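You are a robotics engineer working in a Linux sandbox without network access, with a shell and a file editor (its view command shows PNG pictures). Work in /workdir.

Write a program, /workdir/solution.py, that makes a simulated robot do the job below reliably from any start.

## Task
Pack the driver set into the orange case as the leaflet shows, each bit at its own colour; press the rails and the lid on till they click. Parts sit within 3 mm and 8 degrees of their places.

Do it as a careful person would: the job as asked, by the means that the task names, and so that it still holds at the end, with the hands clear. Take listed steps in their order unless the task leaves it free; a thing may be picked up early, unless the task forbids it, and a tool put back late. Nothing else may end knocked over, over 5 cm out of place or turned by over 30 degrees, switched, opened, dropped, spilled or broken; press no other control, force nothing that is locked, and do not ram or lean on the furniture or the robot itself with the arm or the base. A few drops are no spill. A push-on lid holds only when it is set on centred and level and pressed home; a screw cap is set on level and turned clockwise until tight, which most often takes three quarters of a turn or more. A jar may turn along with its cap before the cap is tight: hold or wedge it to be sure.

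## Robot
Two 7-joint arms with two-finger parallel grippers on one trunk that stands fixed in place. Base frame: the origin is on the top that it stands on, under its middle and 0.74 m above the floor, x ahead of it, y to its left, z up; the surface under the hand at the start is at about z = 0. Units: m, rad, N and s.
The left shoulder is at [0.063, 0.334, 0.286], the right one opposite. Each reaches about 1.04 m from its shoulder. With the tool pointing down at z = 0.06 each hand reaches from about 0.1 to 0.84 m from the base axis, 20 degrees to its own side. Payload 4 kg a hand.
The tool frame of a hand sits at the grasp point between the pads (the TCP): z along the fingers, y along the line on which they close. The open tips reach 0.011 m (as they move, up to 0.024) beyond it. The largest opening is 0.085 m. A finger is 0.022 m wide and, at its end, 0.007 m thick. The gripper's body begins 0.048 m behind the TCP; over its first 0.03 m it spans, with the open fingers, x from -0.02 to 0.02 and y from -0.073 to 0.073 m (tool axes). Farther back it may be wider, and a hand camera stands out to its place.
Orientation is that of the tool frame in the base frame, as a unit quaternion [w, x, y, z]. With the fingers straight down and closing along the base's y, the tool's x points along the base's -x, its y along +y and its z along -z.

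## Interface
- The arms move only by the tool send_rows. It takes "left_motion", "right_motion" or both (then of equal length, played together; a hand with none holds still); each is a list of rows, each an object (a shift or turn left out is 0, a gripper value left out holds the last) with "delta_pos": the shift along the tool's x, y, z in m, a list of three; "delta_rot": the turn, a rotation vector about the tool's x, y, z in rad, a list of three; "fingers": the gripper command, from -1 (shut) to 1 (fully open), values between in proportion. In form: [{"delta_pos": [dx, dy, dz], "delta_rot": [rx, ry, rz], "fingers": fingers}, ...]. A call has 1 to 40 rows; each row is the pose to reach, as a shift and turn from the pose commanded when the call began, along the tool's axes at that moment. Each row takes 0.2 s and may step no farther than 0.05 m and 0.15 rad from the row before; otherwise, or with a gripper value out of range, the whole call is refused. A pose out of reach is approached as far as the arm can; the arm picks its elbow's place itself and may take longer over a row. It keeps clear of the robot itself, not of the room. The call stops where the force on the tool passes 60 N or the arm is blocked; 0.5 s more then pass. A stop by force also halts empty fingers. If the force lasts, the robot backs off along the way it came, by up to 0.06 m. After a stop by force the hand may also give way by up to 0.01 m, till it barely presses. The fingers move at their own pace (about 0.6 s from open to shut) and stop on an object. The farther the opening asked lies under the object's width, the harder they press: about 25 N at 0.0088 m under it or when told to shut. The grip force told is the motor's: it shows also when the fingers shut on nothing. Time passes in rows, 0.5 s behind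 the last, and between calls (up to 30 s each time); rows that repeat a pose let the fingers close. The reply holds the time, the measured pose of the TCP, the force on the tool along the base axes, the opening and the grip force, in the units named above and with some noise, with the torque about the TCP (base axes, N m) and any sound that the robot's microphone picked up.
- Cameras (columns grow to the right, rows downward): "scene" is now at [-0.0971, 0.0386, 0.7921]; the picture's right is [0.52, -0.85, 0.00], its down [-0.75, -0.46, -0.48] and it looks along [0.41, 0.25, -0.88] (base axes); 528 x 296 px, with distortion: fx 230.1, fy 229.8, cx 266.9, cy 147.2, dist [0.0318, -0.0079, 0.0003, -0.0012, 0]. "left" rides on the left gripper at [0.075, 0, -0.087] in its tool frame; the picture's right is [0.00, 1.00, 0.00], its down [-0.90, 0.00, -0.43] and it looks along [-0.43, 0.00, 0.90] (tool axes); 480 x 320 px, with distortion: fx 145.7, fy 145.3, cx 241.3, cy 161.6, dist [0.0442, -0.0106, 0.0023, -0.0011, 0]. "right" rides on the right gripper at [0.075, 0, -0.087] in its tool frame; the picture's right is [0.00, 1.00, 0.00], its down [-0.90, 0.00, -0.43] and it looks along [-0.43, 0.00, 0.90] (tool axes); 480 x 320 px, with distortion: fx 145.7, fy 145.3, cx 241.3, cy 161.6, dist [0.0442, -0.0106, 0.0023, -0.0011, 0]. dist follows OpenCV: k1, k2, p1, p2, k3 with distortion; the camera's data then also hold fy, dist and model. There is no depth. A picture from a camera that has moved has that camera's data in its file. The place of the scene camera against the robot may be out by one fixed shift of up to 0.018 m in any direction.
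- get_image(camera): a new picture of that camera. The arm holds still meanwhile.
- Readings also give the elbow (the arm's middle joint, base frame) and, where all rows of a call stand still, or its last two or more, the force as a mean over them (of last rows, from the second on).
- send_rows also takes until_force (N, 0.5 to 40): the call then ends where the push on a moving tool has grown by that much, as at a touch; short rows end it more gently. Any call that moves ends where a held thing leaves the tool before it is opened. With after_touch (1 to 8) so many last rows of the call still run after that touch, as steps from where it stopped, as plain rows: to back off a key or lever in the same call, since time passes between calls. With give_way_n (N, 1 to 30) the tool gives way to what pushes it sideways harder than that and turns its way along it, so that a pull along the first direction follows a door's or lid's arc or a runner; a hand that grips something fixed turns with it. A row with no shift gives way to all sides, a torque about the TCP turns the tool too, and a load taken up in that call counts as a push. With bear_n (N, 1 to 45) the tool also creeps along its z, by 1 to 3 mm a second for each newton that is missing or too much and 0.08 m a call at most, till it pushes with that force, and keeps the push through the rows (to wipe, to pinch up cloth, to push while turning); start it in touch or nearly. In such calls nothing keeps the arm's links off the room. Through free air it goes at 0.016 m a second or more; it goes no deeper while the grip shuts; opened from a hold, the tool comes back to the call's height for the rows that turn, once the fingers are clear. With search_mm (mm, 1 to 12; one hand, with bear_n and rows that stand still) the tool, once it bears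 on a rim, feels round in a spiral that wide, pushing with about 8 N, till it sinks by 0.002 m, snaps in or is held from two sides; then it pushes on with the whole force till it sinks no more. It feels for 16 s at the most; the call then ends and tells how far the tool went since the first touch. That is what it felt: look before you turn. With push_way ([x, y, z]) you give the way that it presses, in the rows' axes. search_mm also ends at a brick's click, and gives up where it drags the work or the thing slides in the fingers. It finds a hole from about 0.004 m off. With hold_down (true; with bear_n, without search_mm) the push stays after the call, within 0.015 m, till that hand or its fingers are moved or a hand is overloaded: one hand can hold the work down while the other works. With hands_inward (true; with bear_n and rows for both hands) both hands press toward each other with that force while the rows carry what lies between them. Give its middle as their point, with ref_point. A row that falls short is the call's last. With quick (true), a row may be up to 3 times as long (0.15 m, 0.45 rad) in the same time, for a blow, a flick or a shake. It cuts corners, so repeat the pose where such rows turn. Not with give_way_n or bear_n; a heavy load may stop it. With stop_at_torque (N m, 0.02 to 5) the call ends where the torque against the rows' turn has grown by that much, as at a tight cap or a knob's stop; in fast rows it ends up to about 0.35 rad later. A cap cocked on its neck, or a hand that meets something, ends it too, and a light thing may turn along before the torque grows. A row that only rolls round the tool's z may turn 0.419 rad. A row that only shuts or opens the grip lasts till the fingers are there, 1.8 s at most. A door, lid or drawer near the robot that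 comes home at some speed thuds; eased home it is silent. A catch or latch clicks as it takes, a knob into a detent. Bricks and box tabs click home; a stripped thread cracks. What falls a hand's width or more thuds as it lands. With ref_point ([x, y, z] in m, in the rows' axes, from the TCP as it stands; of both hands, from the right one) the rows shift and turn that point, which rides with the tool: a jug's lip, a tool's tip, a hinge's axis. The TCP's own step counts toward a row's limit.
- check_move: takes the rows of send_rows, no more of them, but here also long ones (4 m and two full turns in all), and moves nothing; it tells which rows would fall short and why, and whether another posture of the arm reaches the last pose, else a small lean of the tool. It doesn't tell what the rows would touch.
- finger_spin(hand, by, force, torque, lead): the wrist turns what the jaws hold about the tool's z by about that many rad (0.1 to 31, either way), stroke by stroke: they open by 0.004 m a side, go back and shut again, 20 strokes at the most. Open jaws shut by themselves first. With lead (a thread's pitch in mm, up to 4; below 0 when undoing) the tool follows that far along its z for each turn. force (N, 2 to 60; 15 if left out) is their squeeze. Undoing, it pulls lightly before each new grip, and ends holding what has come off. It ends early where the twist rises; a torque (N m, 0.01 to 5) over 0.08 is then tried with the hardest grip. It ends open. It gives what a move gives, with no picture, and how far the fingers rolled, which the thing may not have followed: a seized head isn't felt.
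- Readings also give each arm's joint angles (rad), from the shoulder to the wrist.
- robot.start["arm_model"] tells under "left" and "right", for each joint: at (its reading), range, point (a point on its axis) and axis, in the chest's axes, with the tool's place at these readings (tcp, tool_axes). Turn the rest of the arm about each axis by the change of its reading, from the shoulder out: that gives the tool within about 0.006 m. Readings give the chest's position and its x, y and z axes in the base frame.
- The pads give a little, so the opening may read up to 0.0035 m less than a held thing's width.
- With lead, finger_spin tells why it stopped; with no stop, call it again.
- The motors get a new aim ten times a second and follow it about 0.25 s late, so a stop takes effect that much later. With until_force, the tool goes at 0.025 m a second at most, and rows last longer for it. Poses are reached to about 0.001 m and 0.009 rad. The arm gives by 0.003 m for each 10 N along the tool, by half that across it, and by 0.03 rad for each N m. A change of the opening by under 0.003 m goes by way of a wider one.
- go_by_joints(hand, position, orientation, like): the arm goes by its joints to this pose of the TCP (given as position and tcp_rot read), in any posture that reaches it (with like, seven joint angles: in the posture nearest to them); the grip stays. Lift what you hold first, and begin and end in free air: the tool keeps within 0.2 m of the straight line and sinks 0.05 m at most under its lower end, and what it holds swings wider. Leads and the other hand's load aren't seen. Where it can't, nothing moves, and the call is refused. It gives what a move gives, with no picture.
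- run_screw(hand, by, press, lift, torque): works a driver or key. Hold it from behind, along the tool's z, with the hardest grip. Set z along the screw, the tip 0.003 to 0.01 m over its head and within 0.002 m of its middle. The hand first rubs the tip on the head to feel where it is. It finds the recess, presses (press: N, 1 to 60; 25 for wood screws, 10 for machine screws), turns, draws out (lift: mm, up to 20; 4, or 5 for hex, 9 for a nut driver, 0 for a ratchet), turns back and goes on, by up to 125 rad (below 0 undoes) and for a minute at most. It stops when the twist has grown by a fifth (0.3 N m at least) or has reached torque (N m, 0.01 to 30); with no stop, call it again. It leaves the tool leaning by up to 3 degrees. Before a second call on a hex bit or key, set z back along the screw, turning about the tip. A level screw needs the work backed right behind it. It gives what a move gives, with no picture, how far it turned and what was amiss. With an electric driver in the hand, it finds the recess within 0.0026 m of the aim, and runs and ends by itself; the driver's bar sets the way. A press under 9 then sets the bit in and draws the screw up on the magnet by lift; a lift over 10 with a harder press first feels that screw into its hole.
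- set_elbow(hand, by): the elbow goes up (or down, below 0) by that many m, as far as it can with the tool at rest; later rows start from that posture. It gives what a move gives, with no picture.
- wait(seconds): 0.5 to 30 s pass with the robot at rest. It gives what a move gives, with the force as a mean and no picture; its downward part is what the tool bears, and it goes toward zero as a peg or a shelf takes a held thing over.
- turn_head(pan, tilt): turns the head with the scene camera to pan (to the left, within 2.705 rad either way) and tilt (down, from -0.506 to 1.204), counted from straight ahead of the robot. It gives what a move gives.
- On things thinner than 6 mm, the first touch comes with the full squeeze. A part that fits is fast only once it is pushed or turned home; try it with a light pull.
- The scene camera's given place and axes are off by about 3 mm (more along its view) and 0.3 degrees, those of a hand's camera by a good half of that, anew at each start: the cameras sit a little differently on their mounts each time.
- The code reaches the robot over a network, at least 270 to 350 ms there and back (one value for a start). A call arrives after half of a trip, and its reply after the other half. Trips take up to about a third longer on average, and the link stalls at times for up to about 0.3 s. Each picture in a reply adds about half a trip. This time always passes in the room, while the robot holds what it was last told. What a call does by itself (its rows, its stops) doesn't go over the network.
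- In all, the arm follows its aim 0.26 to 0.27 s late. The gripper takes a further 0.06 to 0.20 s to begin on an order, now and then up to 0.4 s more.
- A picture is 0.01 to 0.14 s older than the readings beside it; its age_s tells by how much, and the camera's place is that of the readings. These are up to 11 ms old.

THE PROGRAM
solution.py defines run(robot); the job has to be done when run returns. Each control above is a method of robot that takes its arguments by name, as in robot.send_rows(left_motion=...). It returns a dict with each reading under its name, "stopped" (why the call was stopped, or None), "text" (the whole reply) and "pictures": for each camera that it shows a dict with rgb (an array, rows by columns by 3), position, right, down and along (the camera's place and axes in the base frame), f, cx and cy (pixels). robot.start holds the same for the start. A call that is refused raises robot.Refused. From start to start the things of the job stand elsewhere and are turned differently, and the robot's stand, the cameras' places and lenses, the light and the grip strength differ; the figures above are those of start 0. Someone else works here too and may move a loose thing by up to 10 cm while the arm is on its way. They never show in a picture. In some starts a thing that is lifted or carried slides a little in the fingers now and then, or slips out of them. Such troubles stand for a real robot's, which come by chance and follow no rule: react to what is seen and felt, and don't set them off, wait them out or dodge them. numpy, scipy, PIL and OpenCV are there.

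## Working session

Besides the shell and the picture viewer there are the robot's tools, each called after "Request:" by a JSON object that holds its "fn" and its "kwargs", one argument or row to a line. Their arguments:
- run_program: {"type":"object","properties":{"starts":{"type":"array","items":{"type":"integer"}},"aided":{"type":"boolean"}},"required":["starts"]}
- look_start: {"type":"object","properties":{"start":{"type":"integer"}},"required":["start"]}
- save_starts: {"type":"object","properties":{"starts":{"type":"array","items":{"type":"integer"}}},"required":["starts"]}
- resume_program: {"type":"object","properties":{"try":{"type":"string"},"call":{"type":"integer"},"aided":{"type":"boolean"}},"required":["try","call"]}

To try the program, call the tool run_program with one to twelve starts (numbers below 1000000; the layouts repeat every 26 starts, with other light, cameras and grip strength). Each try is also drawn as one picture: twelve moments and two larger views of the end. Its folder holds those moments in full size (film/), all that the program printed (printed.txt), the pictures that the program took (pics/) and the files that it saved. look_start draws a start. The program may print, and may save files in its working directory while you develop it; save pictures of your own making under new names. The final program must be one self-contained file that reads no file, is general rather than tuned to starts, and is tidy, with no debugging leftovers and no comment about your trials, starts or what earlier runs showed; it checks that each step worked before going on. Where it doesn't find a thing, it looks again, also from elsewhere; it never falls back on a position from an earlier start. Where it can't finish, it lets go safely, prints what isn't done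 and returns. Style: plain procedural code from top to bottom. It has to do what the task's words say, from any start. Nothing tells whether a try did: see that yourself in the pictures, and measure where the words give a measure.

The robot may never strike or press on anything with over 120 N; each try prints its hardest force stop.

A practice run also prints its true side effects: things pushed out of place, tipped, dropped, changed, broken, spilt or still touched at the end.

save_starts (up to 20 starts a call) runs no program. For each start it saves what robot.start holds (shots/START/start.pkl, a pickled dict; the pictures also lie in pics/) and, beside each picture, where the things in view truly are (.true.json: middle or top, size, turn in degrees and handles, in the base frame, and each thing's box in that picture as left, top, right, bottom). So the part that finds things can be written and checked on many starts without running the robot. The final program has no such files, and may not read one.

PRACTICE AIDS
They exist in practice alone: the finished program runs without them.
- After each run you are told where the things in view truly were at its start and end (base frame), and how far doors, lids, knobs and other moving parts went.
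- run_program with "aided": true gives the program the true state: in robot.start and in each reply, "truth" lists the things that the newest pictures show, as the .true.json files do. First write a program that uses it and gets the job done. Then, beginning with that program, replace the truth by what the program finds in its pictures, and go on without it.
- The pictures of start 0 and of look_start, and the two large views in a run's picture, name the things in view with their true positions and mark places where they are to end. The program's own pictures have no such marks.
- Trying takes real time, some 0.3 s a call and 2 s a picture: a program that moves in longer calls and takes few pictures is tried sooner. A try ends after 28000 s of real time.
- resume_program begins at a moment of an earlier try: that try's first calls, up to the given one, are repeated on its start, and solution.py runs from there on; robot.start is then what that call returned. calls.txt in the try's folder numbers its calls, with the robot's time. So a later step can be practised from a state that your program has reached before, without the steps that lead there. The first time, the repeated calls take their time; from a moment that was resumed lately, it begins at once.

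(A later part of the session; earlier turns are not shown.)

```bash
cd /workdir && cat src/s5_plan.py; cat harness.py inject.py sm.sh
```

```text
# ---------------------------------------------------------------- planning a grip

# part: (its width in the fingers, height of the fingertips over its foot, places along it to hold it, best first)
GRIPS = {"long rail": (0.02, 0.0115, (0, -0.02, 0.02, -0.036, 0.036)), "short rail": (0.02, 0.0115, (0, -0.016, 0.016)),
         "ratchet": (0.0135, 0.006, (0, 0.02, -0.02, 0.04)), "driver": (0.025, 0.0045, (-0.012, -0.03, 0.005, -0.045)),
         "extension": (0.013, 0.013, (0, -0.006, 0.006)), "lid": (0.016, 0.074, (0,)),
         **{name: (outer / 1000, 0.012 if outer < 22 else 0.015, (0, -0.006, 0.006))
            for name, (_, outer) in SOCKETS.items()},
         **dict.fromkeys(BIT_COLOURS, (0.012, 0.014, (0, -0.006, 0.006)))}
PITCHES = (0, 0.15, -0.15, 0.3, -0.3, 0.45, -0.45, 0.6, -0.6, 0.78, -0.78, 0.96, -0.96)
WIDE, NARROW = 0.012, 0.0045  # how much wider than a part the fingers open
HANDOVER_GAP = 0.034  # their opening where the two hands meet


def compose(outer, inner):
    """Frames are (position, axes)."""
    return outer[0] + outer[1] @ inner[0], outer[1] @ inner[1]


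def invert(frame):
    return -frame[0] @ frame[1], frame[1].T


def part_frame(name, pose, rest):
    return compose((pose[:3], about_z(pose[3])), rest_frame(name, rest))


def grip_frame(name, rest, sink, rise, aside, yaw, pitch):
    """The tool in the part's own frame, with the fingertips' lowest corner up to `sink` under the spot they hold."""
    resting, axes = rest_frame(name, rest), tool_axes(yaw, pitch)
    spot = (resting[0] + resting[1] @ (0, 0, GRIPS[name][1] + 0.008)) * (np.cos(yaw) ** 2, 0, 1)
    corner, middle = np.array([0.011 * np.sign(pitch), 0, TCP_TO_TIP]), np.array([0, 0, TCP_TO_TIP - 0.008])
    share = min(1, min(sink, spot[2] - 0.0015) / (axes[2] @ (middle - corner)))
    spot += about_z(yaw % np.pi) @ (aside, 0, rise)
    return compose(invert(resting), (spot - axes @ (corner + share * (middle - corner)), axes))


def grips_for(name, purpose):
    """The ways to hold a part as it rests, for packing, turning or moving it, as (awkwardness, pitch, grip)."""
    rest, sink = known["rests"][name], 0.016 if purpose != "packing" and known["poses"][name][2] == 0 else 0.008
    rises, asides, quarters = (0,), GRIPS[name][2][:1], (0, 2)
    if purpose == "moving":
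        rises, asides, quarters = (0, 0.003, 0.008), GRIPS[name][2], range(0, 4, 1 if rest == "tipped" else 2)
    return [(400 * rise + 25 * abs(aside - asides[0]) + quarter % 2, pitch,
             grip_frame(name, rest, sink, rise, aside, quarter * np.pi / 2, pitch))
            for rise, pitch, aside, quarter in itertools.product(rises, PITCHES, asides, quarters)
            if rise < 0.005 or quarter % 2]


def is_overturned_ratchet(name):
    return name == "ratchet" and known["rests"][name] != "upright"


def width_in(name, grip):
    """A part's width between the fingers: its length if they hold it by its ends."""
    by_its_ends = abs(grip[1][2, 1]) > 0.5 or is_overturned_ratchet(name)  # which may lie on an edge
    return corners_of(SHAPES[name][:4])[:, 2].max() if by_its_ends else GRIPS[name][0]


def filling(name):
    """Points that fill the box round a part."""
    corners = corners_of(SHAPES[name])
    lines = [np.linspace(low, high, 2 + int((high - low) / 0.03)) for low, high in zip(corners.min(0), corners.max(0))]
    return np.array(list(itertools.product(*lines)))


def load_balls(name, grip):
    """A held part as balls in the tool frame."""
    points = (filling(name) - grip[0]) @ grip[1]
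    return np.c_[points, np.zeros(len(points))]


def turns_of(pose, count):
    return [pose + (0, 0, 0, 2 * np.pi * step / count) for step in range(count)]


def station(name, hand, grip, pose, rest, spare, beside, boxes):
    """How the hand holds a part at that pose, clear of what is beside it, and hovers above it; None if it cannot."""
    position, axes = compose(part_frame(name, pose, rest), grip)
    joints = joints_for(hand, position, axes) if axes[2, 2] < -0.5 else None
    if joints is None:
        return None
    opening = width_in(name, grip) + spare
    balls = hand_balls(opening)
    room, loaded, hovers = clearance(beside, position, axes, balls), np.vstack([balls, load_balls(name, grip)]), []
    for lift in (0.04, 0.06, 0.08, 0.1):
        hover = position + lift * UP
        if room < 0 or joints_for(hand, hover, axes) is None or clearance(beside, hover, axes, balls) < 0:
            break
        hovers.append((min(clearance(boxes, hover, axes, loaded), 0.024) - 0.05 * lift, lift))
    if not hovers:
        return None
    room = min(room, max(hovers)[0], forearm_room(hand, joints, boxes) - 0.005)
    if room < 0:
        return None
    failures = sum(hand == arm and np.linalg.norm(position - point) < 0.03 and np.trace(axes.T @ frame) > 2.8
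                   for arm, point, frame in known["failures"])
    cost = 2 * np.arccos(min(-axes[2, 2], 1)) + 60 * max(0.015 - room, 0) + failures
    return {"pose": pose, "rest": rest, "position": position, "axes": axes, "joints": joints, "opening": opening,
            "hover": position + max(hovers)[1] * UP, "cost": cost}


def plan_move(name, purpose, goals, goal_rest, beside_goal):
    """The cheapest hand and grip that take a part to one of the goals, as (hand, grip, source, target), or None."""
    pose, rest, boxes = known["poses"][name], known["rests"][name], obstacles(name)
    starts = [(at, rest) for at in turns_of(pose, 24 if is_round(name) and rest != "tipped" else 1)]
    if purpose == "moving" and rest == "upright" and not is_round(name):
        starts += [(pose, "leaning left"), (pose, "leaning right")]
    beside = obstacles(name, "block", "case") if pose[2] > 0.005 else boxes
    best, least = None, np.inf
    for spare, (awkward, pitch, grip), hand in itertools.product((WIDE, NARROW), grips_for(name, purpose), SHOULDERS):
        awkward += 2 * (spare == NARROW)
        if awkward + 2 * abs(pitch) >= least:
            continue
        sources = [station(name, hand, grip, *start, spare, beside, boxes) for start in starts]
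        targets = [station(name, hand, grip, at, goal_rest, NARROW, beside_goal, boxes) for at in goals if any(sources)]
        for source, target in itertools.product(filter(None, sources), filter(None, targets)):
            cost = awkward + source["cost"] + target["cost"] + effort(hand, source["joints"])
            cost += 0.05 * abs(source["joints"] - target["joints"]).max()
            if cost < least:
                best, least = (hand, grip, source, target), cost
    return best


def plan_packing(name):
    """A plan that takes a part straight to its place, or None. A long part that is off the bench may lie askew."""
    if known["rests"][name] != "upright" or known["poses"][name][2] > 0 and not is_round(name):
        return None
    goals = turns_of(place_of(name, known["poses"]["case"]), 2 if is_round(name) or name == "lid" else 1)
    plan = plan_move(name, "packing", goals, "upright", obstacles(name, "case", *known["packed"]))
    return plan if plan and plan[3]["axes"][2, 2] < -np.cos(0.35) else None


def free_places(name, hand=None):
    """Poses at which the middle of the bench has most room for a part; with a hand, only those well within its reach."""
    spots = raster((0.24, -0.3), (0.52, 0.5), 0.01, 0.02).reshape(-1, 3)
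    if hand:
        spots = spots[np.linalg.norm((spots - SHOULDERS[hand])[:, :2], axis=1) < 0.62]
    boxes, points = obstacles(name), filling(name)
    room = np.minimum(distances(boxes, spots), np.linalg.norm(points[:, :2], axis=1).max() + 0.06)
    merit = room - 0.03 * np.linalg.norm(spots - (0.35, 0, 0), axis=1)
    places = []
    while len(places) < 48 and merit.max() > 0:
        spot = spots[merit.argmax()]
        places += [pose for pose in turns_of(np.r_[spot[:2], 0, 0], 12)
                   if distances(boxes, to_world(pose, points)).min() > 0.015]
        merit[np.linalg.norm(spots - spot, axis=1) < 0.1] = 0
    return places


def plan_staging(name):
    """A plan that sets a part down in a free place, a quarter turn nearer to upright if it can stand like that."""
    pose, rest, boxes, goals = known["poses"][name], known["rests"][name], obstacles(name), free_places(name)
    if rest == "upright" or pose[2] > 0 or name == "ratchet":
        return plan_move(name, "moving", goals, rest, boxes)
    crosswise = [goal for goal in goals if abs(wrap(goal[3] - pose[3])) > 1]
    return (plan_move(name, "turning", goals, "upright" if rest == "tipped" else "tipped", boxes)
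            or plan_move(name, "moving", crosswise, rest, boxes))


def drawn_back(position, axes):
    return position - 0.07 * axes[:, 2], axes


def plan_handover(name, giver, grip):
    """How the other hand takes a held part over in the air to lay it down upright, or None.

    Gives both tools' poses at their meeting, the new grip and its station at a free place.
    """
    taker, boxes, balls = other_hand(giver), obstacles(name), hand_balls(HANDOVER_GAP)
    places = free_places(name, taker)
    for ahead, aside, yaw, roll, heading in itertools.product(
            (0.36, 0.28), GRIPS[name][2][::-1], (0, np.pi), np.arange(8) * np.pi / 4, (0, np.pi)):
        part = np.array([ahead, 0, 0.24]), Rotation.from_euler("xz", (roll, heading)).as_matrix()
        new_grip = grip_frame(name, "upright", 0.008, -0.003, aside, yaw, 0)
        meeting = {giver: compose(part, grip), taker: compose(part, new_grip)}
        if all(joints_for(hand, *pose) is not None and clearance(boxes, *pose, balls) > 0.02
               for hand in meeting for pose in (meeting[hand], drawn_back(*meeting[hand]))):
            apart = clearance(stacked(ball_boxes(*meeting[giver], balls)), *meeting[taker], balls) > 0.005
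            stops = [station(name, taker, new_grip, goal, "upright", NARROW, boxes, boxes)
                     for goal in places if apart]
            if any(stops):
                return meeting, new_grip, min(filter(None, stops), key=lambda stop: stop["cost"])
    return None

# ======== dev harness
import pickle as _pk, time as _tm, traceback as _tb, sys as _sys, copy as _cp
_LIMIT=2600; _LOG=[]; _T={}; _TAG=['']; _STATES={}
_NM={'orange driver case':'case','eight millimetre socket':'socket 8','ten millimetre socket':'socket 10','twelve millimetre socket':'socket 12','fourteen millimetre socket':'socket 14','seventeen millimetre socket':'socket 17','extension bar':'extension','teal bit driver':'driver','long bit rail':'long rail','short bit rail':'short rail','clear case lid':'lid','long beech block':'block'}
def _nm(n): return _NM.get(n,n.replace(' collar bit',''))
def _tp(t): return np.array([*t['centre'][:2],t['foot_top_z'][0],np.radians(t['yaw'])])
def _stack(): return '>'.join(f.name for f in _tb.extract_stack()[:-2] if f.name[0] not in '_<' and f.filename==_stack.__code__.co_filename and f.name not in('run','pack_all','pack','try_packing','route','swing','snap','close_look'))
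def _state(): return _cp.deepcopy({k:v for k,v in known.items() if k not in('robot','readings','biases','surveyed','case_view','hues')}|{'readings':{k:v for k,v in known['readings'].items() if k not in('pictures','truth','text')}})
class _Spy:
    def __init__(s,r):
        s.r=r; s.start=r.start; s.Refused=r.Refused; s.n=0; s.aided='truth' in r.start; s.last=None
        for t in r.start.get('truth',[]): _T[_nm(t['name'])]=t
    def __getattr__(s,k):
        def _call(**kw):
            if s.aided and k=='get_image' and kw['camera']!='scene' and s.last!=kw['camera']:
                if s.last is None: s.r.turn_head(pan=0,tilt=-0.5); s.r.get_image(camera='scene'); s.r.turn_head(pan=0.4,tilt=1.0); s.n+=3
                s.r.get_image(camera='left' if kw['camera']=='right' else 'right'); s.n+=1; s.last=kw['camera']
            if known['readings']['clock']>_LIMIT: raise TimeoutError('dev limit')
            try: r=getattr(s.r,k)(**kw)
            except s.Refused as e:
                print('#',_stack(),'REFUSED',k,str(e)[:200],np.round(kw.get('position',0),3)); raise
            s.n+=1
            if k=='get_image':
                s.truth={_nm(t['name']):t for t in r.pop('truth',[])}; _T.update(s.truth); s.pic=dict(r['pictures'][kw['camera']]); 'heard' in r.get('text','') and print('IMAGE TEXT',r['text'][:300])
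            elif k!='check_move':
                r.pop('truth',None); h=kw.get('hand') or ('left' if 'left_motion' in kw else 'right')
                ex=[l.replace('the force on the tool changed by as much as was asked','touch').split('; the commanded')[0][:140] for l in r['text'].split('\n') if l and not l.startswith(('clock','left_','right_','chest','head','left joints','right joints'))]
                print('#',s.n,_stack(),h[0],r['clock'],r[h+'_position'],r[h+'_ft_force'],r[h+'_gripper_width'],' | '.join(ex))
            return r
        return _call
def _wrap(name,after):
    f=globals()[name]
    def _g(*a,**k):
        r=f(*a,**k); after(r,*a,**k); return r
    globals()[name]=_g
def _snap(v,camera):
    s=known['robot']; p=s.pic; p.update({k:v[k] for k in('eye','axes','tool') if k in v},tag=_TAG[0],stack=_stack(),hand=camera,truth=s.truth,call=s.n,state=_state()); _LOG.append(0); f=open('out.pkl','ab'); _pk.dump(p,f); f.close(); v['truth']=s.truth; v['no']=len(_LOG)-1
    print('#',s.n,_stack(),'pic',len(_LOG)-1)
def _measure(r,name,view,pose,rest='upright'):
    view=view[0]
    if 'likeliest' in _stack(): return
    t=view['truth'].get(name); e=''
    if t: d=r[0]-_tp(t); e='err %.1f %.1f %.1f %.1f tilt %d'%(*(1000*d[:3]),np.degrees(wrap(d[3]))*(not is_round(name)),t['tilt'])
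    print('M',_stack(),'|',name,'|',rest,'pic',view['no'],'score %.2f shift %.1f'%(r[1]+LEAST_MATCH[name],1000*np.hypot(*(r[0]-pose)[:2])),e)
def _plan(r,name):
    print('PLAN',name,r and (r[0],'pitch',[round(float(np.arcsin(-s['axes'][2,0])),2) for s in r[2:]],'cost',[round(float(s['cost']),2) for s in r[2:]],'lift',[round(float((s['hover']-s['position'])[2]),2) for s in r[2:]],r[2]['pose'],r[3]['pose'],r[2]['rest'],r[3]['rest']))
def _result(name):
    t=_T.get(name); c=_T.get('case')
    if not(t and c): return ''
    d=to_local(place_of(name,_tp(c)),_tp(t)[:3])*1000
    return '%.1f %.1f %.1f yaw %d tilt %d'%(*d,(not is_round(name))*((t['yaw']-c['yaw']+90)%360-90),t['tilt'])
def _pack(r,name): (not r or name in known['packed']) and print('PACK',name,'|',r,_result(name),'clicks',len(known['caught']),'t',known['readings']['clock'],'call',known['robot'].n)
def _lr(r,name,views,spot):
    t=([v['truth'][name] for v in views if name in v['truth']] or [None])[-1]; e=''
    if r[2] and t: c=corners_of(shape_of(name,r[2])); e='err %.1f %.1f %.1f tilt %d'%(*(1000*(to_world(r[1],(c.min(0)+c.max(0))/2)-t['centre'])),t['tilt'])
    print('M examine |',name,'|',r[2],len(views),'pic',views[0]['no'],'margin %.2f'%r[0],r[1],e)
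_wrap('likeliest_rest',_lr); _wrap('newcomers',lambda r,n,a,b: print('M new',np.round(r,3)[...,:2].tolist(),n in b['truth'] and b['truth'][n]['centre']))
_wrap('shows_packed',lambda r,n,v: r<0.08 and print('M shows',n,round(r,2),'pic',v['no']))
_wrap('snap',_snap); _wrap('measure',_measure); _wrap('plan_packing',_plan); _wrap('plan_staging',_plan); _wrap('pack',_pack)
_wrap('calibrate',lambda r,h,v: print('CAL',h,r,known['mounts'][h]*1000))
_wrap('explore',lambda r: print('EXPLORED',r,'missing',set(SHAPES)-set(known['poses']),'off',{n:round(1000*float(np.hypot(*(p-_tp(_T[n]))[:2]))) for n,p in known['poses'].items() if n in _T and np.hypot(*(p-_tp(_T[n]))[:2])>0.004},'clutter',[np.r_[b[0][:2],2*b[2]].round(2).tolist() for b in known['clutter']]))
_run=run
def run(robot):
    np.set_printoptions(precision=4,suppress=True,linewidth=200); t=_tm.time(); c=_tm.process_time()
    try: _run(_Spy(robot))
    except Exception: _tb.print_exc(file=_sys.stdout)
    finally:
        print('FINAL',{n:_result(n) for n in PLACES}); print('real',round(_tm.time()-t),'cpu',round(_tm.process_time()-c),'MB',__import__('resource').getrusage(0).ru_maxrss//1024); print(' '*3000)
# ======== drop injection (dev only)
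_DROP=dict(p=0.2); _DONE=set(); _carry=carry; _RNG=[]
def _drop(hand,stop):
    name=known['held']
    if not _RNG: _RNG.append(np.random.default_rng(int(abs(known['robot'].start['left_position'][0])*1e6+known['robot'].start['pictures']['scene']['rgb'].sum())))
    g=_RNG[0]
    if name and name not in _DONE and reading(hand,'gripper_width')>0.004:
        _DONE.add(name); u=g.random(); s=max(0,min(1,g.uniform(-0.6,1.1)))
        if u<_DROP.get(name,_DROP['p']):
            p,a=known['aims'][hand]; way=(stop['hover']-p)*(1,1,0); boxes=obstacles(name); balls=np.vstack([hand_balls(0.04),known['load']]); w=GRIPS[name][0]+0.012
            for up in (0,0.02,0.04,0.06,0.08,0.1):
                if s==0 or all(joints_for(hand,q,a) is not None and clearance(boxes,q,a,balls)>0.012 and forearm_room(hand,joints_for(hand,q,a),boxes)>0.01 for q in p+up*UP+np.linspace(0,s,20)[:,None]*way): break
            else: s,up=0,0.04
            if up: glide(hand,p+up*UP)
            L=s*np.linalg.norm(way)
            if L>0.1: glide(hand,p+up*UP+way*s*(1-0.09/L))
            glide(hand,p+up*UP+s*way,opening=w,step=0.025,hold=2); glide(hand,opening=0); glide(hand,opening=0,hold=3)
            print('DROP',name,'share %.2f'%s,'at',reading(hand,'position'))
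    return _carry(hand,stop)
carry=_drop
#!/bin/bash
# summary of runs: sm.sh 014
for d in /workdir/runs/$1*; do python - $d <<'P'
import sys,re
d=sys.argv[1]; L=open(d+'/printed.txt').read().split('\n'); out=[]; pecks=0; plans=0; notes=[]
for l in L:
    if l.startswith('EXPLORED'): out.append(re.sub(r' clutter.*','',l[9:]).replace('True missing set() ',''))
    elif l.startswith('CAL') and 'False' in l: out.append(l)
    elif l.startswith('PLAN') and 'None' not in l: plans+=1
    elif l.startswith('#'):
        if 'feel_into_pocket>lower' in l: pecks+=1
        if 'REFUSED' in l: notes.append('refused')
        for m in re.findall(r'heard: ([^|]*)',l):
            if m.strip()!='snap': notes.append(m.strip())
        if 'stopped' in l and 'touch' not in l and 'left the tool' not in l: notes.append('STOP@'+l.split()[1])
    elif l.startswith('PACK'):
        n,r=l[5:].split(' | '); f=r.split(); bad=f[0]!='True'
        if f[0]=='skipped': bad=False
        if f[1]!='clicks' and not(n=='lid' and f[3]=='-10.0'): bad|=max(abs(float(x)) for x in f[1:4])>2.2 or int(f[7])>4 or min(abs(int(f[5])),abs(int(f[5])-180) if n=='lid' else 99)>3
        if bad or pecks>1 or plans>1 or notes: out.append('%s%s%s%s%s'%(n,' !!'+r if bad else '',' pecks%d'%pecks if pecks>1 else '',' plans%d'%plans if plans>1 else '',' '+','.join(notes) if notes else ''))
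        pecks=plans=0; notes=[]
    elif l.startswith(('M ','CAL','PLAN','FINAL','D ','DROP','FELL')) or not l.strip(): pass
    elif 'slipped' in l: notes.append('SLIP')
    elif l.startswith('  '): pass
    else: out.append(l[:200])
print(d.split('_')[-1],' | '.join(out))
P
done
```

```bash
cd /workdir && ls runs | awk -F_ '{print $1}' | uniq -c | tr '\n' ' '; echo; grep -c "slipped out" runs/*/printed.txt | grep -v ":0" | wc -l; grep -H "slipped out" runs/01[0-9]*/printed.txt runs/02*/printed.txt | grep "socket 17"; echo; grep -H "heard: pop\|heard:.*pop" runs/*/printed.txt | cut -c1-220
```

```text
      1 004       1 005       1 006       3 007       2 008       8 009       2 010       2 011      12 012       2 013       1 014      12 015       8 016       4 017      12 018       8 019       4 020       6 021 
43
runs/016_start11/printed.txt:The socket 17 has slipped out of the fingers.
runs/016_start12/printed.txt:The socket 17 has slipped out of the fingers.
runs/016_start13/printed.txt:The socket 17 has slipped out of the fingers.
runs/016_start6/printed.txt:The socket 17 has slipped out of the fingers.
runs/016_start7/printed.txt:The socket 17 has slipped out of the fingers.
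runs/017_start11/printed.txt:The socket 17 has slipped out of the fingers.
runs/017_start5/printed.txt:The socket 17 has slipped out of the fingers.
runs/017_start6/printed.txt:The socket 17 has slipped out of the fingers.
runs/018_start59/printed.txt:The socket 17 has slipped out of the fingers.
runs/018_start60/printed.txt:The socket 17 has slipped out of the fingers.
runs/018_start62/printed.txt:The socket 17 has slipped out of the fingers.
runs/018_start62/printed.txt:The socket 17 has slipped out of the fingers.
runs/018_start68/printed.txt:The socket 17 has slipped out of the fingers.
runs/019_start87/printed.txt:The socket 17 has slipped out of the fingers.
runs/021_start108/printed.txt:The socket 17 has slipped out of the fingers.
runs/021_start110/printed.txt:The socket 17 has slipped out of the fingers.
runs/021_start110/printed.txt:The socket 17 has slipped out of the fingers.
runs/021_start110/printed.txt:The socket 17 has slipped out of the fingers.
runs/021_start111/printed.txt:The socket 17 has slipped out of the fingers.

runs/009_start1/printed.txt:    > heard: pop
runs/009_start13/printed.txt:    > heard: pop
runs/009_start15/printed.txt:    > heard: pop
runs/009_start17/printed.txt:    > heard: pop
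runs/015_start0/printed.txt:# 297 insert>let_go>glide l 708.1 [0.3698, 0.3066, 0.0458] [-0.6, -0.7, -0.1] 0.0293 heard: pop
runs/015_start10/printed.txt:# 282 insert>let_go>glide r 671.6 [0.2645, 0.2075, 0.0464] [-0.1, 0.9, 0.4] 0.0292 heard: pop
runs/015_start15/printed.txt:# 230 insert>let_go>glide r 594.3 [0.3409, 0.1932, 0.0454] [0.4, 0.3, -0.2] 0.0292 heard: pop
runs/016_start5/printed.txt:# 100 insert>feel_into_pocket>glide r 311.2 [0.4088, 0.1927, 0.0664] [-0.2, 0.6, -0.8] 0.02 heard: pop
runs/017_start6/printed.txt:# 380 insert>let_go>glide r 963.9 [0.3922, 0.1266, 0.0456] [-0.5, -0.2, -0.5] 0.0273 heard: pop
runs/018_start52/printed.txt:# 409 insert>feel_into_pocket>lower>glide l 1219.1 [0.3392, 0.3235, 0.0586] [0.2, 1.0, 0.1] 0.0199 heard: pop | stopped in row 6 (left hand): touch
runs/018_start53/printed.txt:# 389 insert>let_go>glide l 937.6 [0.3427, 0.1427, 0.0484] [-0.9, 0.0, 0.6] 0.0272 heard: pop
runs/018_start68/printed.txt:# 111 insert>feel_into_pocket>glide l 330.8 [0.4189, 0.2877, 0.0641] [0.1, 0.1, 0.2] 0.0204 heard: pop
runs/018_start76/printed.txt:# 720 insert>let_go>glide l 1808.5 [0.3427, 0.2804, 0.202] [0.5, -0.3, -1.1] 0.0204 heard: pop
runs/019_start81/printed.txt:# 151 insert>let_go>glide l 459.7 [0.4627, 0.2019, 0.0479] [0.6, 1.0, -0.1] 0.0245 heard: pop
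runs/019_start81/printed.txt:# 176 insert>glide r 518.4 [0.4526, 0.1097, 0.0951] [-0.1, 0.1, -0.3] 0.0203 heard: pop
runs/019_start81/printed.txt:# 208 insert>glide r 616.5 [0.4501, 0.1063, 0.0961] [0.3, 0.0, -1.0] 0.0201 heard: pop
runs/019_start81/printed.txt:# 257 insert>glide r 748.7 [0.4501, 0.1064, 0.0972] [0.5, 0.5, 0.0] 0.0203 heard: pop
runs/019_start81/printed.txt:# 292 insert>glide l 853.4 [0.4489, 0.106, 0.0993] [-0.1, -0.5, -0.3] 0.0197 heard: pop
runs/019_start81/printed.txt:# 338 insert>glide r 963.5 [0.4488, 0.1051, 0.0966] [0.1, -0.2, -0.8] 0.0198 heard: pop
runs/019_start81/printed.txt:# 368 insert>glide r 1044.6 [0.4496, 0.103, 0.0953] [0.7, 0.6, -1.0] 0.0202 heard: pop
runs/019_start81/printed.txt:# 403 insert>glide l 1149.1 [0.4485, 0.1017, 0.0976] [0.3, 0.0, -0.2] 0.0203 heard: pop
runs/019_start81/printed.txt:# 438 insert>glide r 1239.7 [0.4468, 0.1029, 0.0953] [-0.5, 0.2, -0.3] 0.0202 heard: pop
runs/019_start81/printed.txt:# 468 insert>glide r 1319.3 [0.4497, 0.1014, 0.0955] [0.1, -0.7, -0.7] 0.0199 heard: pop
runs/019_start81/printed.txt:# 503 insert>glide l 1423.2 [0.4467, 0.0997, 0.0968] [0.6, -1.1, -0.3] 0.02 heard: pop
runs/019_start81/printed.txt:# 545 insert>glide r 1526.0 [0.4464, 0.0986, 0.0962] [-0.5, -0.7, -0.7] 0.0201 heard: pop
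runs/019_start88/printed.txt:# 143 insert>feel_into_pocket>glide r 384.3 [0.2377, 0.1773, 0.064] [-0.4, 0.1, -0.7] 0.0199 heard: pop
runs/020_start12/printed.txt:# 253 pick>glide r 753.6 [0.4498, 0.0887, 0.0858] [0.8, 0.3, -1.7] 0.0201 heard: pop
runs/020_start5/printed.txt:# 283 pick>glide r 724.5 [0.4065, 0.1018, 0.0855] [0.0, 1.1, 0.2] 0.0199 heard: pop
runs/020_start81/printed.txt:# 470 pick>glide r 1207.4 [0.4513, 0.1093, 0.086] [0.4, -0.4, -0.1] 0.0199 heard: pop
runs/020_start88/printed.txt:# 637 pick>glide r 1636.9 [0.2371, 0.1765, 0.0853] [0.7, -0.1, 0.0] 0.0203 heard: pop
```

```bash
cd /workdir && cat wd.py; python wd.py '01[5-9]*' | grep -i "socket 17"; python wd.py '02*' | grep -i "socket 17"; python wd.py '01[0-4]*' | grep -i "socket 17"; python wd.py '00*' | grep -i "socket 17"
```

```text
import glob,re,sys,collections,numpy as np
D=collections.defaultdict(list)
for f in sorted(glob.glob('runs/%s*/printed.txt'%sys.argv[1])):
    k=9
    for l in open(f):
        m=re.match(r'M pick>still_there \| (.*?) \| (\S+)',l)
        if m: n=m[1]+' '+m[2][:3]; k=0
        m=re.match(r'# \d+ (\S+) [lr] \S+ \[.*?\] \[.*?\] (\S+)',l)
        if m:
            k=k+1 if m[1]=='pick>glide' else 9
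            if k==2: D[n].append(1000*float(m[2]))
for n,v in D.items(): print(n,len(v),np.percentile(v,[0,10,25,50,75,90,100]).round(1))
socket 17 upr 63 [20.2 20.4 20.5 23.1 23.2 23.4 35.6]
socket 17 upr 11 [20.3 20.4 20.5 22.5 23.2 23.2 23.3]
```

```bash
cd /workdir && cat > sl.py <<'E'
import glob,re,sys,collections
C=collections.defaultdict(list)
for f in sorted(sum([glob.glob('runs/%s*/printed.txt'%a) for a in sys.argv[1:]],[])):
    L=open(f).read().split('\n'); drop=False; w=None; k=9; lost=None
    for i,l in enumerate(L):
        if l.startswith('PLAN'): drop=False; lost=None
        if l.startswith('DROP'): drop=True
        m=re.match(r'M pick>still_there \| (.*?) \| (\S+)',l)
        if m: k=0; rest=m[2][:3]
        m=re.match(r'# \d+ (\S+) [lr] \S+ \[.*?\] \[.*?\] (\S+)',l)
        if m:
            k=k+1 if m[1]=='pick>glide' else 9
            if k==2: w=1000*float(m[2]); lost=None
            if lost is None and float(m[2])<0.004: lost=m[1].split('>')[0]
        m=re.match(r'The (.*) has slipped',l)
        if m and not drop: C[m[1]].append('%s:%s/%.1f/%s'%(f.split('/')[1].replace('_start','.'),rest,w or 0,lost))
for n,v in C.items(): print(n,len(v),' '.join(v))
E
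python sl.py 015 016 017 018 019 02
```

```text
Traceback (most recent call last):
  File "/workdir/sl.py", line 16, in <module>
    if m and not drop: C[m[1]].append('%s:%s/%.1f/%s'%(f.split('/')[1].replace('_start','.'),rest,w or 0,lost))
                                                                                             ^^^^
NameError: name 'rest' is not defined
```

```bash
cd /workdir && sed -i "s/^C=collections.defaultdict(list)/C=collections.defaultdict(list); rest='?'/" sl.py && python sl.py 015 016 017 018 019 02; grep -n "0.015, (0, -0.006" src_v15/*.py src_v19/*.py | cut -c1-200; grep -n "outer / 1000" src_v15/*.py | cut -c1-200
```

```text
red 1 015.10:?/0.0/pick
socket 14 3 015.16:?/0.0/carry 015.28:?/0.0/pick 017.11:upr/20.0/carry
driver 4 015.17:?/0.0/carry 016.4:upr/25.4/pick 018.53:upr/25.2/carry 019.78:upr/25.1/carry
lid 4 015.2:?/0.0/carry 018.76:upr/16.1/carry 019.87:upr/15.9/carry 021.111:upr/15.9/pick
short rail 2 015.28:?/0.0/carry 019.87:upr/20.2/pick
extension 1 015.28:?/0.0/pick
socket 8 1 017.5:upr/12.6/insert
purple 2 017.5:upr/12.2/carry 018.76:upr/12.2/carry
socket 10 7 018.53:upr/15.0/carry 018.55:upr/15.2/carry 018.68:tip/14.6/carry 019.92:upr/14.8/carry 019.92:tip/27.2/pick 019.92:tip/14.4/set_down 019.92:upr/15.0/carry
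ratchet 5 018.59:upr/13.9/pick 018.61:upr/13.5/carry 019.88:upr/13.6/carry 020.12:upr/13.7/carry 020.88:fac/16.0/pick
socket 12 2 018.59:upr/17.2/carry 018.61:upr/17.2/carry
blue 1 018.59:upr/11.9/carry
socket 17 4 018.62:upr/23.2/pick 019.87:upr/22.4/carry 021.110:upr/22.1/pick 021.110:upr/23.2/pick
src_v19/s5_plan.py:9:         **{name: (outer / 1000, 0.012 if outer < 22 else 0.015, (0, -0.006, 0.006))
src_v15/s5_plan.py:9:         **{name: (outer / 1000, 0.012, (0,)) for name, (_, outer) in SOCKETS.items()},
```

```bash
cd /workdir && grep -n "socket 17" runs/021_start110/printed.txt | grep -v "^.*FINAL" | cut -c1-170 | head -60
```

```text
82:M explore>find_upright | socket 17 | upright pic 28 score 0.04 shift 2.1 
89:M explore>find_upright | socket 17 | upright pic 29 score 0.13 shift 4.3 
96:M explore>find_upright | socket 17 | upright pic 30 score 0.10 shift 5.5 err -73.7 -220.3 0.0 0.0 tilt 0
103:M explore>find_upright | socket 17 | upright pic 31 score 0.72 shift 0.9 err -0.2 -0.4 0.0 0.0 tilt 0
110:M explore>find_upright | socket 17 | upright pic 32 score 0.15 shift 3.7 err -310.4 3.6 0.0 0.0 tilt 0
648:M locate>inspect | socket 17 | upright pic 130 score 0.67 shift 0.5 err -0.6 -0.5 0.0 0.0 tilt 0
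649:PLAN socket 17 ('right', 'pitch', [-0.0, -0.0], 'cost', [0.0, 0.0], 'lift', [0.04, 0.06], array([0.4214, 0.0315, 0.    , 1.2824]), array([0.3919, 0.1262, 0.01  , 7.88
653:M pick>still_there | socket 17 | upright pic 131 score 0.62 shift 0.3 err -0.8 -0.3 0.0 0.0 tilt 0
657:The socket 17 has slipped out of the fingers.
661:M examine | socket 17 | upright 1 pic 132 margin 0.22 [ 0.4207  0.0313  0.     -0.0266] err -0.3 -0.7 -0.5 tilt 0
670:M examine | socket 17 | upright 5 pic 132 margin 0.36 [ 0.4211  0.0316  0.     -0.0266] err 0.1 -0.4 -0.5 tilt 0
671:PLAN socket 17 ('right', 'pitch', [-0.0, -0.0], 'cost', [0.0, 0.0], 'lift', [0.04, 0.06], array([0.4211, 0.0316, 0.    , 1.806 ]), array([0.3919, 0.1262, 0.01  , 7.88
675:M pick>still_there | socket 17 | upright pic 137 score 0.65 shift 0.3 err -0.1 -0.2 0.0 0.0 tilt 0
679:The socket 17 has slipped out of the fingers.
683:M examine | socket 17 | upright 1 pic 138 margin 0.21 [0.4306 0.0336 0.     0.    ] err -0.4 -0.4 -0.5 tilt 0
692:M examine | socket 17 | upright 5 pic 138 margin 0.33 [0.4308 0.034  0.     0.    ] err -0.2 0.0 -0.5 tilt 0
693:PLAN socket 17 ('right', 'pitch', [-0.0, -0.0], 'cost', [0.0, 0.0], 'lift', [0.04, 0.06], array([0.4308, 0.034 , 0.    , 1.0472]), array([0.3919, 0.1262, 0.01  , 7.88
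697:M pick>still_there | socket 17 | upright pic 143 score 0.61 shift 0.3 err -0.5 -0.2 0.0 0.0 tilt 0
704:DROP socket 17 share 0.00 at [0.4306 0.0335 0.0785]
705:The socket 17 has slipped out of the fingers.
709:M examine | socket 17 | upright 1 pic 144 margin 0.22 [0.4307 0.033  0.     0.    ] err 0.7 0.0 -0.5 tilt 0
718:M examine | socket 17 | upright 5 pic 144 margin 0.34 [0.4302 0.0332 0.     0.    ] err 0.2 0.2 -0.5 tilt 0
719:PLAN socket 17 ('right', 'pitch', [-0.0, -0.0], 'cost', [0.0, 0.0], 'lift', [0.04, 0.06], array([0.4302, 0.0332, 0.    , 4.9742]), array([0.3919, 0.1262, 0.01  , 4.74
724:M pick>still_there | socket 17 | upright pic 149 score 0.53 shift 0.3 err 0.5 0.0 0.0 0.0 tilt 0
740:PACK socket 17 | True 0.6 0.6 0.0 yaw 0 tilt 0 clicks 2 t 1576.2 call 610
```

```bash
cd /workdir && sed -n '649,658p;671,680p;693,704p' runs/021_start110/printed.txt | cut -c1-200; grep -h "PACK socket 17" runs/01[6-9]*/printed.txt runs/02*/printed.txt | awk '{print $6,$7,$8,$12}' | tr '\n' ';'
```

```text
PLAN socket 17 ('right', 'pitch', [-0.0, -0.0], 'cost', [0.0, 0.0], 'lift', [0.04, 0.06], array([0.4214, 0.0315, 0.    , 1.2824]), array([0.3919, 0.1262, 0.01  , 7.8826]), 'upright', 'upright')
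# 540 pick>travel r 1417.5 [0.4212, 0.031, 0.0787] [0.6, -0.3, -0.1] 0.0296 
# 541 pick>glide r 1418.8 [0.4213, 0.0313, 0.0789] [-0.1, 0.5, 0.8] 0.0347 
# 542 pick pic 131
M pick>still_there | socket 17 | upright pic 131 score 0.62 shift 0.3 err -0.8 -0.3 0.0 0.0 tilt 0
# 543 pick>glide r 1422.0 [0.4205, 0.0313, 0.039] [-0.5, -0.7, -0.2] 0.0347 
# 544 pick>glide r 1423.4 [0.4214, 0.0318, 0.0393] [1.4, -0.2, 1.1] 0.0221 
# 545 pick>glide r 1425.7 [0.4207, 0.031, 0.0784] [0.4, 0.2, 1.2] 0.0001 stopped in row 5 (right hand): the held thing left the tool
The socket 17 has slipped out of the fingers.
# 546 carry>holds>glide r 1427.0 [0.4209, 0.0309, 0.1088] [0.0, -0.4, 0.1] 0.03 
PLAN socket 17 ('right', 'pitch', [-0.0, -0.0], 'cost', [0.0, 0.0], 'lift', [0.04, 0.06], array([0.4211, 0.0316, 0.    , 1.806 ]), array([0.3919, 0.1262, 0.01  , 7.8826]), 'upright', 'upright')
# 557 pick>travel r 1457.9 [0.4217, 0.0314, 0.0788] [0.2, 0.0, -0.7] 0.03 
# 558 pick>glide r 1459.2 [0.4212, 0.0321, 0.0785] [0.1, 0.6, -0.1] 0.0346 
# 559 pick pic 137
M pick>still_there | socket 17 | upright pic 137 score 0.65 shift 0.3 err -0.1 -0.2 0.0 0.0 tilt 0
# 560 pick>glide r 1462.4 [0.4208, 0.0312, 0.0384] [0.4, -0.4, -0.2] 0.0346 
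# 561 pick>glide r 1463.6 [0.4211, 0.0311, 0.0383] [0.5, 0.2, 0.5] 0.0232 
# 562 pick>glide r 1465.5 [0.4206, 0.0311, 0.0785] [-0.1, -0.5, -0.1] 0.0 
The socket 17 has slipped out of the fingers.
# 563 carry>holds>glide r 1466.7 [0.4206, 0.0305, 0.1085] [0.4, 0.2, -0.3] 0.0302 
PLAN socket 17 ('right', 'pitch', [-0.0, -0.0], 'cost', [0.0, 0.0], 'lift', [0.04, 0.06], array([0.4308, 0.034 , 0.    , 1.0472]), array([0.3919, 0.1262, 0.01  , 7.8826]), 'upright', 'upright')
# 574 pick>travel r 1496.6 [0.4304, 0.034, 0.0789] [0.4, 0.3, 0.5] 0.0302 
# 575 pick>glide r 1497.8 [0.4303, 0.034, 0.0791] [-0.2, 0.4, -0.2] 0.0347 
# 576 pick pic 143
M pick>still_there | socket 17 | upright pic 143 score 0.61 shift 0.3 err -0.5 -0.2 0.0 0.0 tilt 0
# 577 pick>glide r 1501.1 [0.431, 0.0341, 0.0394] [0.0, 0.0, 0.2] 0.0347 
# 578 pick>glide r 1502.5 [0.4311, 0.0342, 0.0398] [-0.2, -0.1, -0.7] 0.0233 
# 579 pick>glide r 1504.4 [0.4306, 0.0335, 0.0788] [0.1, 0.3, -0.6] 0.0233 
# 580 glide r 1506.0 [0.4306, 0.0335, 0.0785] [0.5, 0.1, 0.9] 0.0355 
# 581 glide r 1507.5 [0.4306, 0.0335, 0.0785] [-0.6, 0.1, -0.9] 0.0 
# 582 glide r 1509.1 [0.4306, 0.0335, 0.0785] [-0.2, 0.2, 1.1] 0.0 
DROP socket 17 share 0.00 at [0.4306 0.0335 0.0785]
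clicks   ;clicks   ;clicks   ;-45.9 37.9 -2.0 90;-200.6 200.9 -10.0 0;0.5 0.5 0.0 0;clicks   ;clicks   ;-312.6 -308.1 -10.0 0;-312.6 -308.1 -10.0 0;-1.1 0.4 0.0 0;-0.5 0.4 0.0 0;-0.4 -0.4 0.0 0;-0.3 0.6 0.0 0;0.1 -1.4 0.0 0;0.2 1.2 0.0 0;0.2 -0.2 0.0 0;-0.0 -1.0 0.0 0;0.2 -0.5 0.0 0;-0.7 -0.7 0.0 0;-1.0 0.0 0.0 0;-0.5 0.3 0.0 0;-0.6 -0.1 0.0 0;-0.8 -0.3 0.0 0;-0.0 -1.0 0.0 0;0.7 -0.3 0.0 0;0.2 -0.5 0.0 0;-0.7 0.3 0.0 0;-0.0 -0.7 0.0 0;-0.3 0.6 0.0 0;0.6 0.4 0.0 0;0.6 0.6 0.0 0;-0.8 -0.0 0.0 0;0.3 0.3 0.0 0;-0.4 -0.5 0.0 0;
```

```bash
cd /workdir && python wd.py '0[12]*' | grep -i "socket.*upr"; python wd.py '01[67]*' | grep -i "socket 17"; python wd.py '01[89]*' | grep -i "socket 17"
```

```text
socket 8 upr 50 [12.2 12.5 12.6 12.8 13.  25.6 25.6]
socket 10 upr 52 [14.5 14.6 14.7 14.9 15.  27.6 27.7]
socket 12 upr 50 [16.9 17.  17.1 17.2 17.3 17.4 17.5]
socket 14 upr 46 [17.1 19.5 19.6 19.8 20.1 31.6 31.6]
socket 17 upr 74 [20.2 20.4 20.5 23.  23.2 23.3 35.6]
socket 17 upr 28 [20.2 20.4 20.5 23.2 23.2 34.8 35.6]
socket 17 upr 35 [20.2 20.4 20.5 23.1 23.2 23.3 23.5]
```

```bash
cd /workdir && cat ln.sh; ./ln.sh 021_start105 505 525 | cut -c1-230; grep -n "^51[3-6]\b" runs/021_start105/calls.txt | cut -c1-400
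```

```text
#!/bin/bash
# ln.sh run from to [regex]
sed -n "$2,$3p" runs/$1/printed.txt | grep -E "${4:-.}" | sed -E 's/stopped in row [0-9]+ \(\w+ hand\): //; s/insert>feel_into_pocket/F/; s/>glide//; s/, / /g; s/locate>//; s/look_at>travel/L/; s/ +/ /g; s/([^0-9])0\./\1./g; s/^# //; s/array//g' | cut -c1-${W:-170}
411 pick>travel>park r 1067.0 [.0598 -.6803 .3203] [-.5 .0 -1.0] .0301 hardest press of base trunk or arm so far: 49 N | stops so far: 1
412 pick>travel l 1071.6 [.5366 .3941 .2213] [-.5 -.3 .2] .0302 hardest press of base trunk or arm so far: 49 N | stops so far: 1
413 pick>travel l 1074.5 [.5056 .0348 .1528] [.0 -.3 1.1] .0302 hardest press of base trunk or arm so far: 49 N | stops so far: 1
414 pick>travel l 1077.4 [.2147 -.2251 .0757] [-.3 .3 .2] .0302 hardest press of base trunk or arm so far: 49 N | stops so far: 1
415 pick l 1079.0 [.2144 -.2252 .0756] [.1 .6 -.3] .0318 hardest press of base trunk or arm so far: 49 N | stops so far: 1
417 pick pic 105
M pick>still_there | socket 14 | upright pic 105 score .72 shift .4 err .1 -.0 .0 .0 tilt 0
418 pick l 1082.6 [.2143 -.2258 .0353] [.2 -.5 -.4] .0318 hardest press of base trunk or arm so far: 49 N | stops so far: 1
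419 pick l 1084.0 [.2142 -.226 .0355] [.1 -.2 -.8] .0197 hardest press of base trunk or arm so far: 49 N | stops so far: 1
420 pick l 1085.8 [.2142 -.2243 .0771] [-.2 -.4 .0] .0197 hardest press of base trunk or arm so far: 49 N | stops so far: 1
421 carry>travel l 1089.1 [.3445 .1751 .1058] [-.6 -.1 -.8] .0197 hardest press of base trunk or arm so far: 49 N | stops so far: 1
422 insert pic 106
M insert>track_case | case | upright pic 106 score .69 shift .1 err .1 .3 -.0 .1 tilt 0
423 insert l 1090.7 [.3456 .1748 .1008] [.1 -.4 -.3] .0197 hardest press of base trunk or arm so far: 49 N | stops so far: 1
424 F>lower l 1097.6 [.3455 .1746 .0457] [.6 -.2 .1] .0197 hardest press of base trunk or arm so far: 49 N | stops so far: 1 | touch
425 insert>let_go l 1099.4 [.3455 .1746 .0456] [1.2 .0 -.6] .0252 hardest press of base trunk or arm so far: 49 N | stops so far: 1
426 insert>let_go l 1101.6 [.3465 .1756 .107] [-.2 .6 .3] .0252 hardest press of base trunk or arm so far: 49 N | stops so far: 1
427 review>missing_parts l 1102.8 [.3462 .1756 .1069] [-.2 -.4 .8] .0295 hardest press of base trunk or arm so far: 49 N | stops so far: 1
428 review>missing_parts>L l 1104.7 [.3298 .2429 .1925] [.4 -.8 .3] .0295 hardest press of base trunk or arm so far: 49 N | stops so far: 1
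429 review>missing_parts>look_at pic 107
M review>missing_parts>track_case | case | upright pic 107 score .60 shift .2 err .1 .5 -.0 .0 tilt 0
513:513 1279.5 s send_rows
514:514 1281.4 s send_rows
515:515 1285.3 s go_by_joints
516:516 1289.0 s go_by_joints
```

```bash
cd /workdir && for f in runs/*/printed.txt; do n=$(grep -n -m1 "hardest press" $f | cut -d: -f1); [ -n "$n" ] && echo "$f $n"; done; n=$(grep -n -m1 "hardest press" runs/021_start105/printed.txt | cut -d: -f1); W=330 ./ln.sh 021_start105 $((n-8)) $((n+4)); grep -n "^# 51[2-8] " runs/021_start105/printed.txt | cut -c1-110
```

```text
runs/021_start105/printed.txt 148
111 pick l 331.7 [.189 .017 .0898] [-.3 -.4 .6] .0256 
112 pick pic 40
M pick>still_there | ratchet | upright pic 40 score .77 shift .6 err .2 -.8 .0 -.1 tilt 0
113 pick l 335.6 [.1901 .0163 .0291] [.1 .6 -.6] .0256 
114 pick l 337.1 [.1901 .0163 .0294] [.0 .4 .3] .0131 
115 pick l 339.3 [.1883 .0167 .0889] [-.1 .5 -1.1] .0131 
116 carry>travel l 341.3 [.36 -.0002 .0892] [.0 -.2 -1.7] .0131 
117 glide l 342.7 [.3608 -.0002 .1308] [-.5 .4 -.8] .0131 
118 glide l 347.0 [.3641 .0051 .1035] [.2 -.5 -.3] .0131 the left upper arm leant on something up to 53 N | hardest press of base trunk or arm so far: 49 N | stops so far: 1 | the arm was blocked (upper arm on something outside)
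119 glide l 348.4 [.3629 .004 .1041] [-.1 -.7 -.1] .0297 the left upper arm leant on something up to 14 N | heard: thud | hardest press of base trunk or arm so far: 49 N | stops so far: 1
120 glide l 352.2 [.3587 -.0012 .1313] [-.6 .5 .1] .0297 hardest press of base trunk or arm so far: 49 N | stops so far: 1
121 glide l 353.8 [.3585 -.0014 .1311] [.1 .5 -.6] .0 hardest press of base trunk or arm so far: 49 N | stops so far: 1
122 glide l 355.2 [.3585 -.0014 .1311] [-.3 -.6 1.3] .0 hardest press of base trunk or arm so far: 49 N | stops so far: 1
633:# 512 pick>glide r 1278.3 [0.3982, 0.0549, 0.0273] [-0.3, -0.4, -0.5] 0.0238 hardest press of base, trunk 
634:# 513 pick>glide r 1279.5 [0.3983, 0.0549, 0.0275] [0.4, 0.6, -0.5] 0.0115 hardest press of base, trunk or
635:# 514 pick>glide r 1281.4 [0.3973, 0.0556, 0.0667] [-0.3, -1.9, -0.5] 0.0115 hardest press of base, trunk 
636:# 515 carry>travel r 1285.3 [0.2835, -0.1045, 0.0278] [2.4, -0.5, 3.4] 0.0121 hardest press of base, trunk
637:# 516 carry>travel r 1289.0 [0.3511, -0.0182, 0.108] [0.4, 0.3, -0.1] 0.0121 hardest press of base, trunk 
638:# 517 carry>travel r 1290.3 [0.3507, -0.0186, 0.068] [-1.3, -0.2, -0.5] 0.0121 hardest press of base, trun
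639:# 518 set_down>lower>glide r 1295.7 [0.3514, -0.0181, 0.028] [-0.2, 0.8, 0.6] 0.0115 hardest press of base
```

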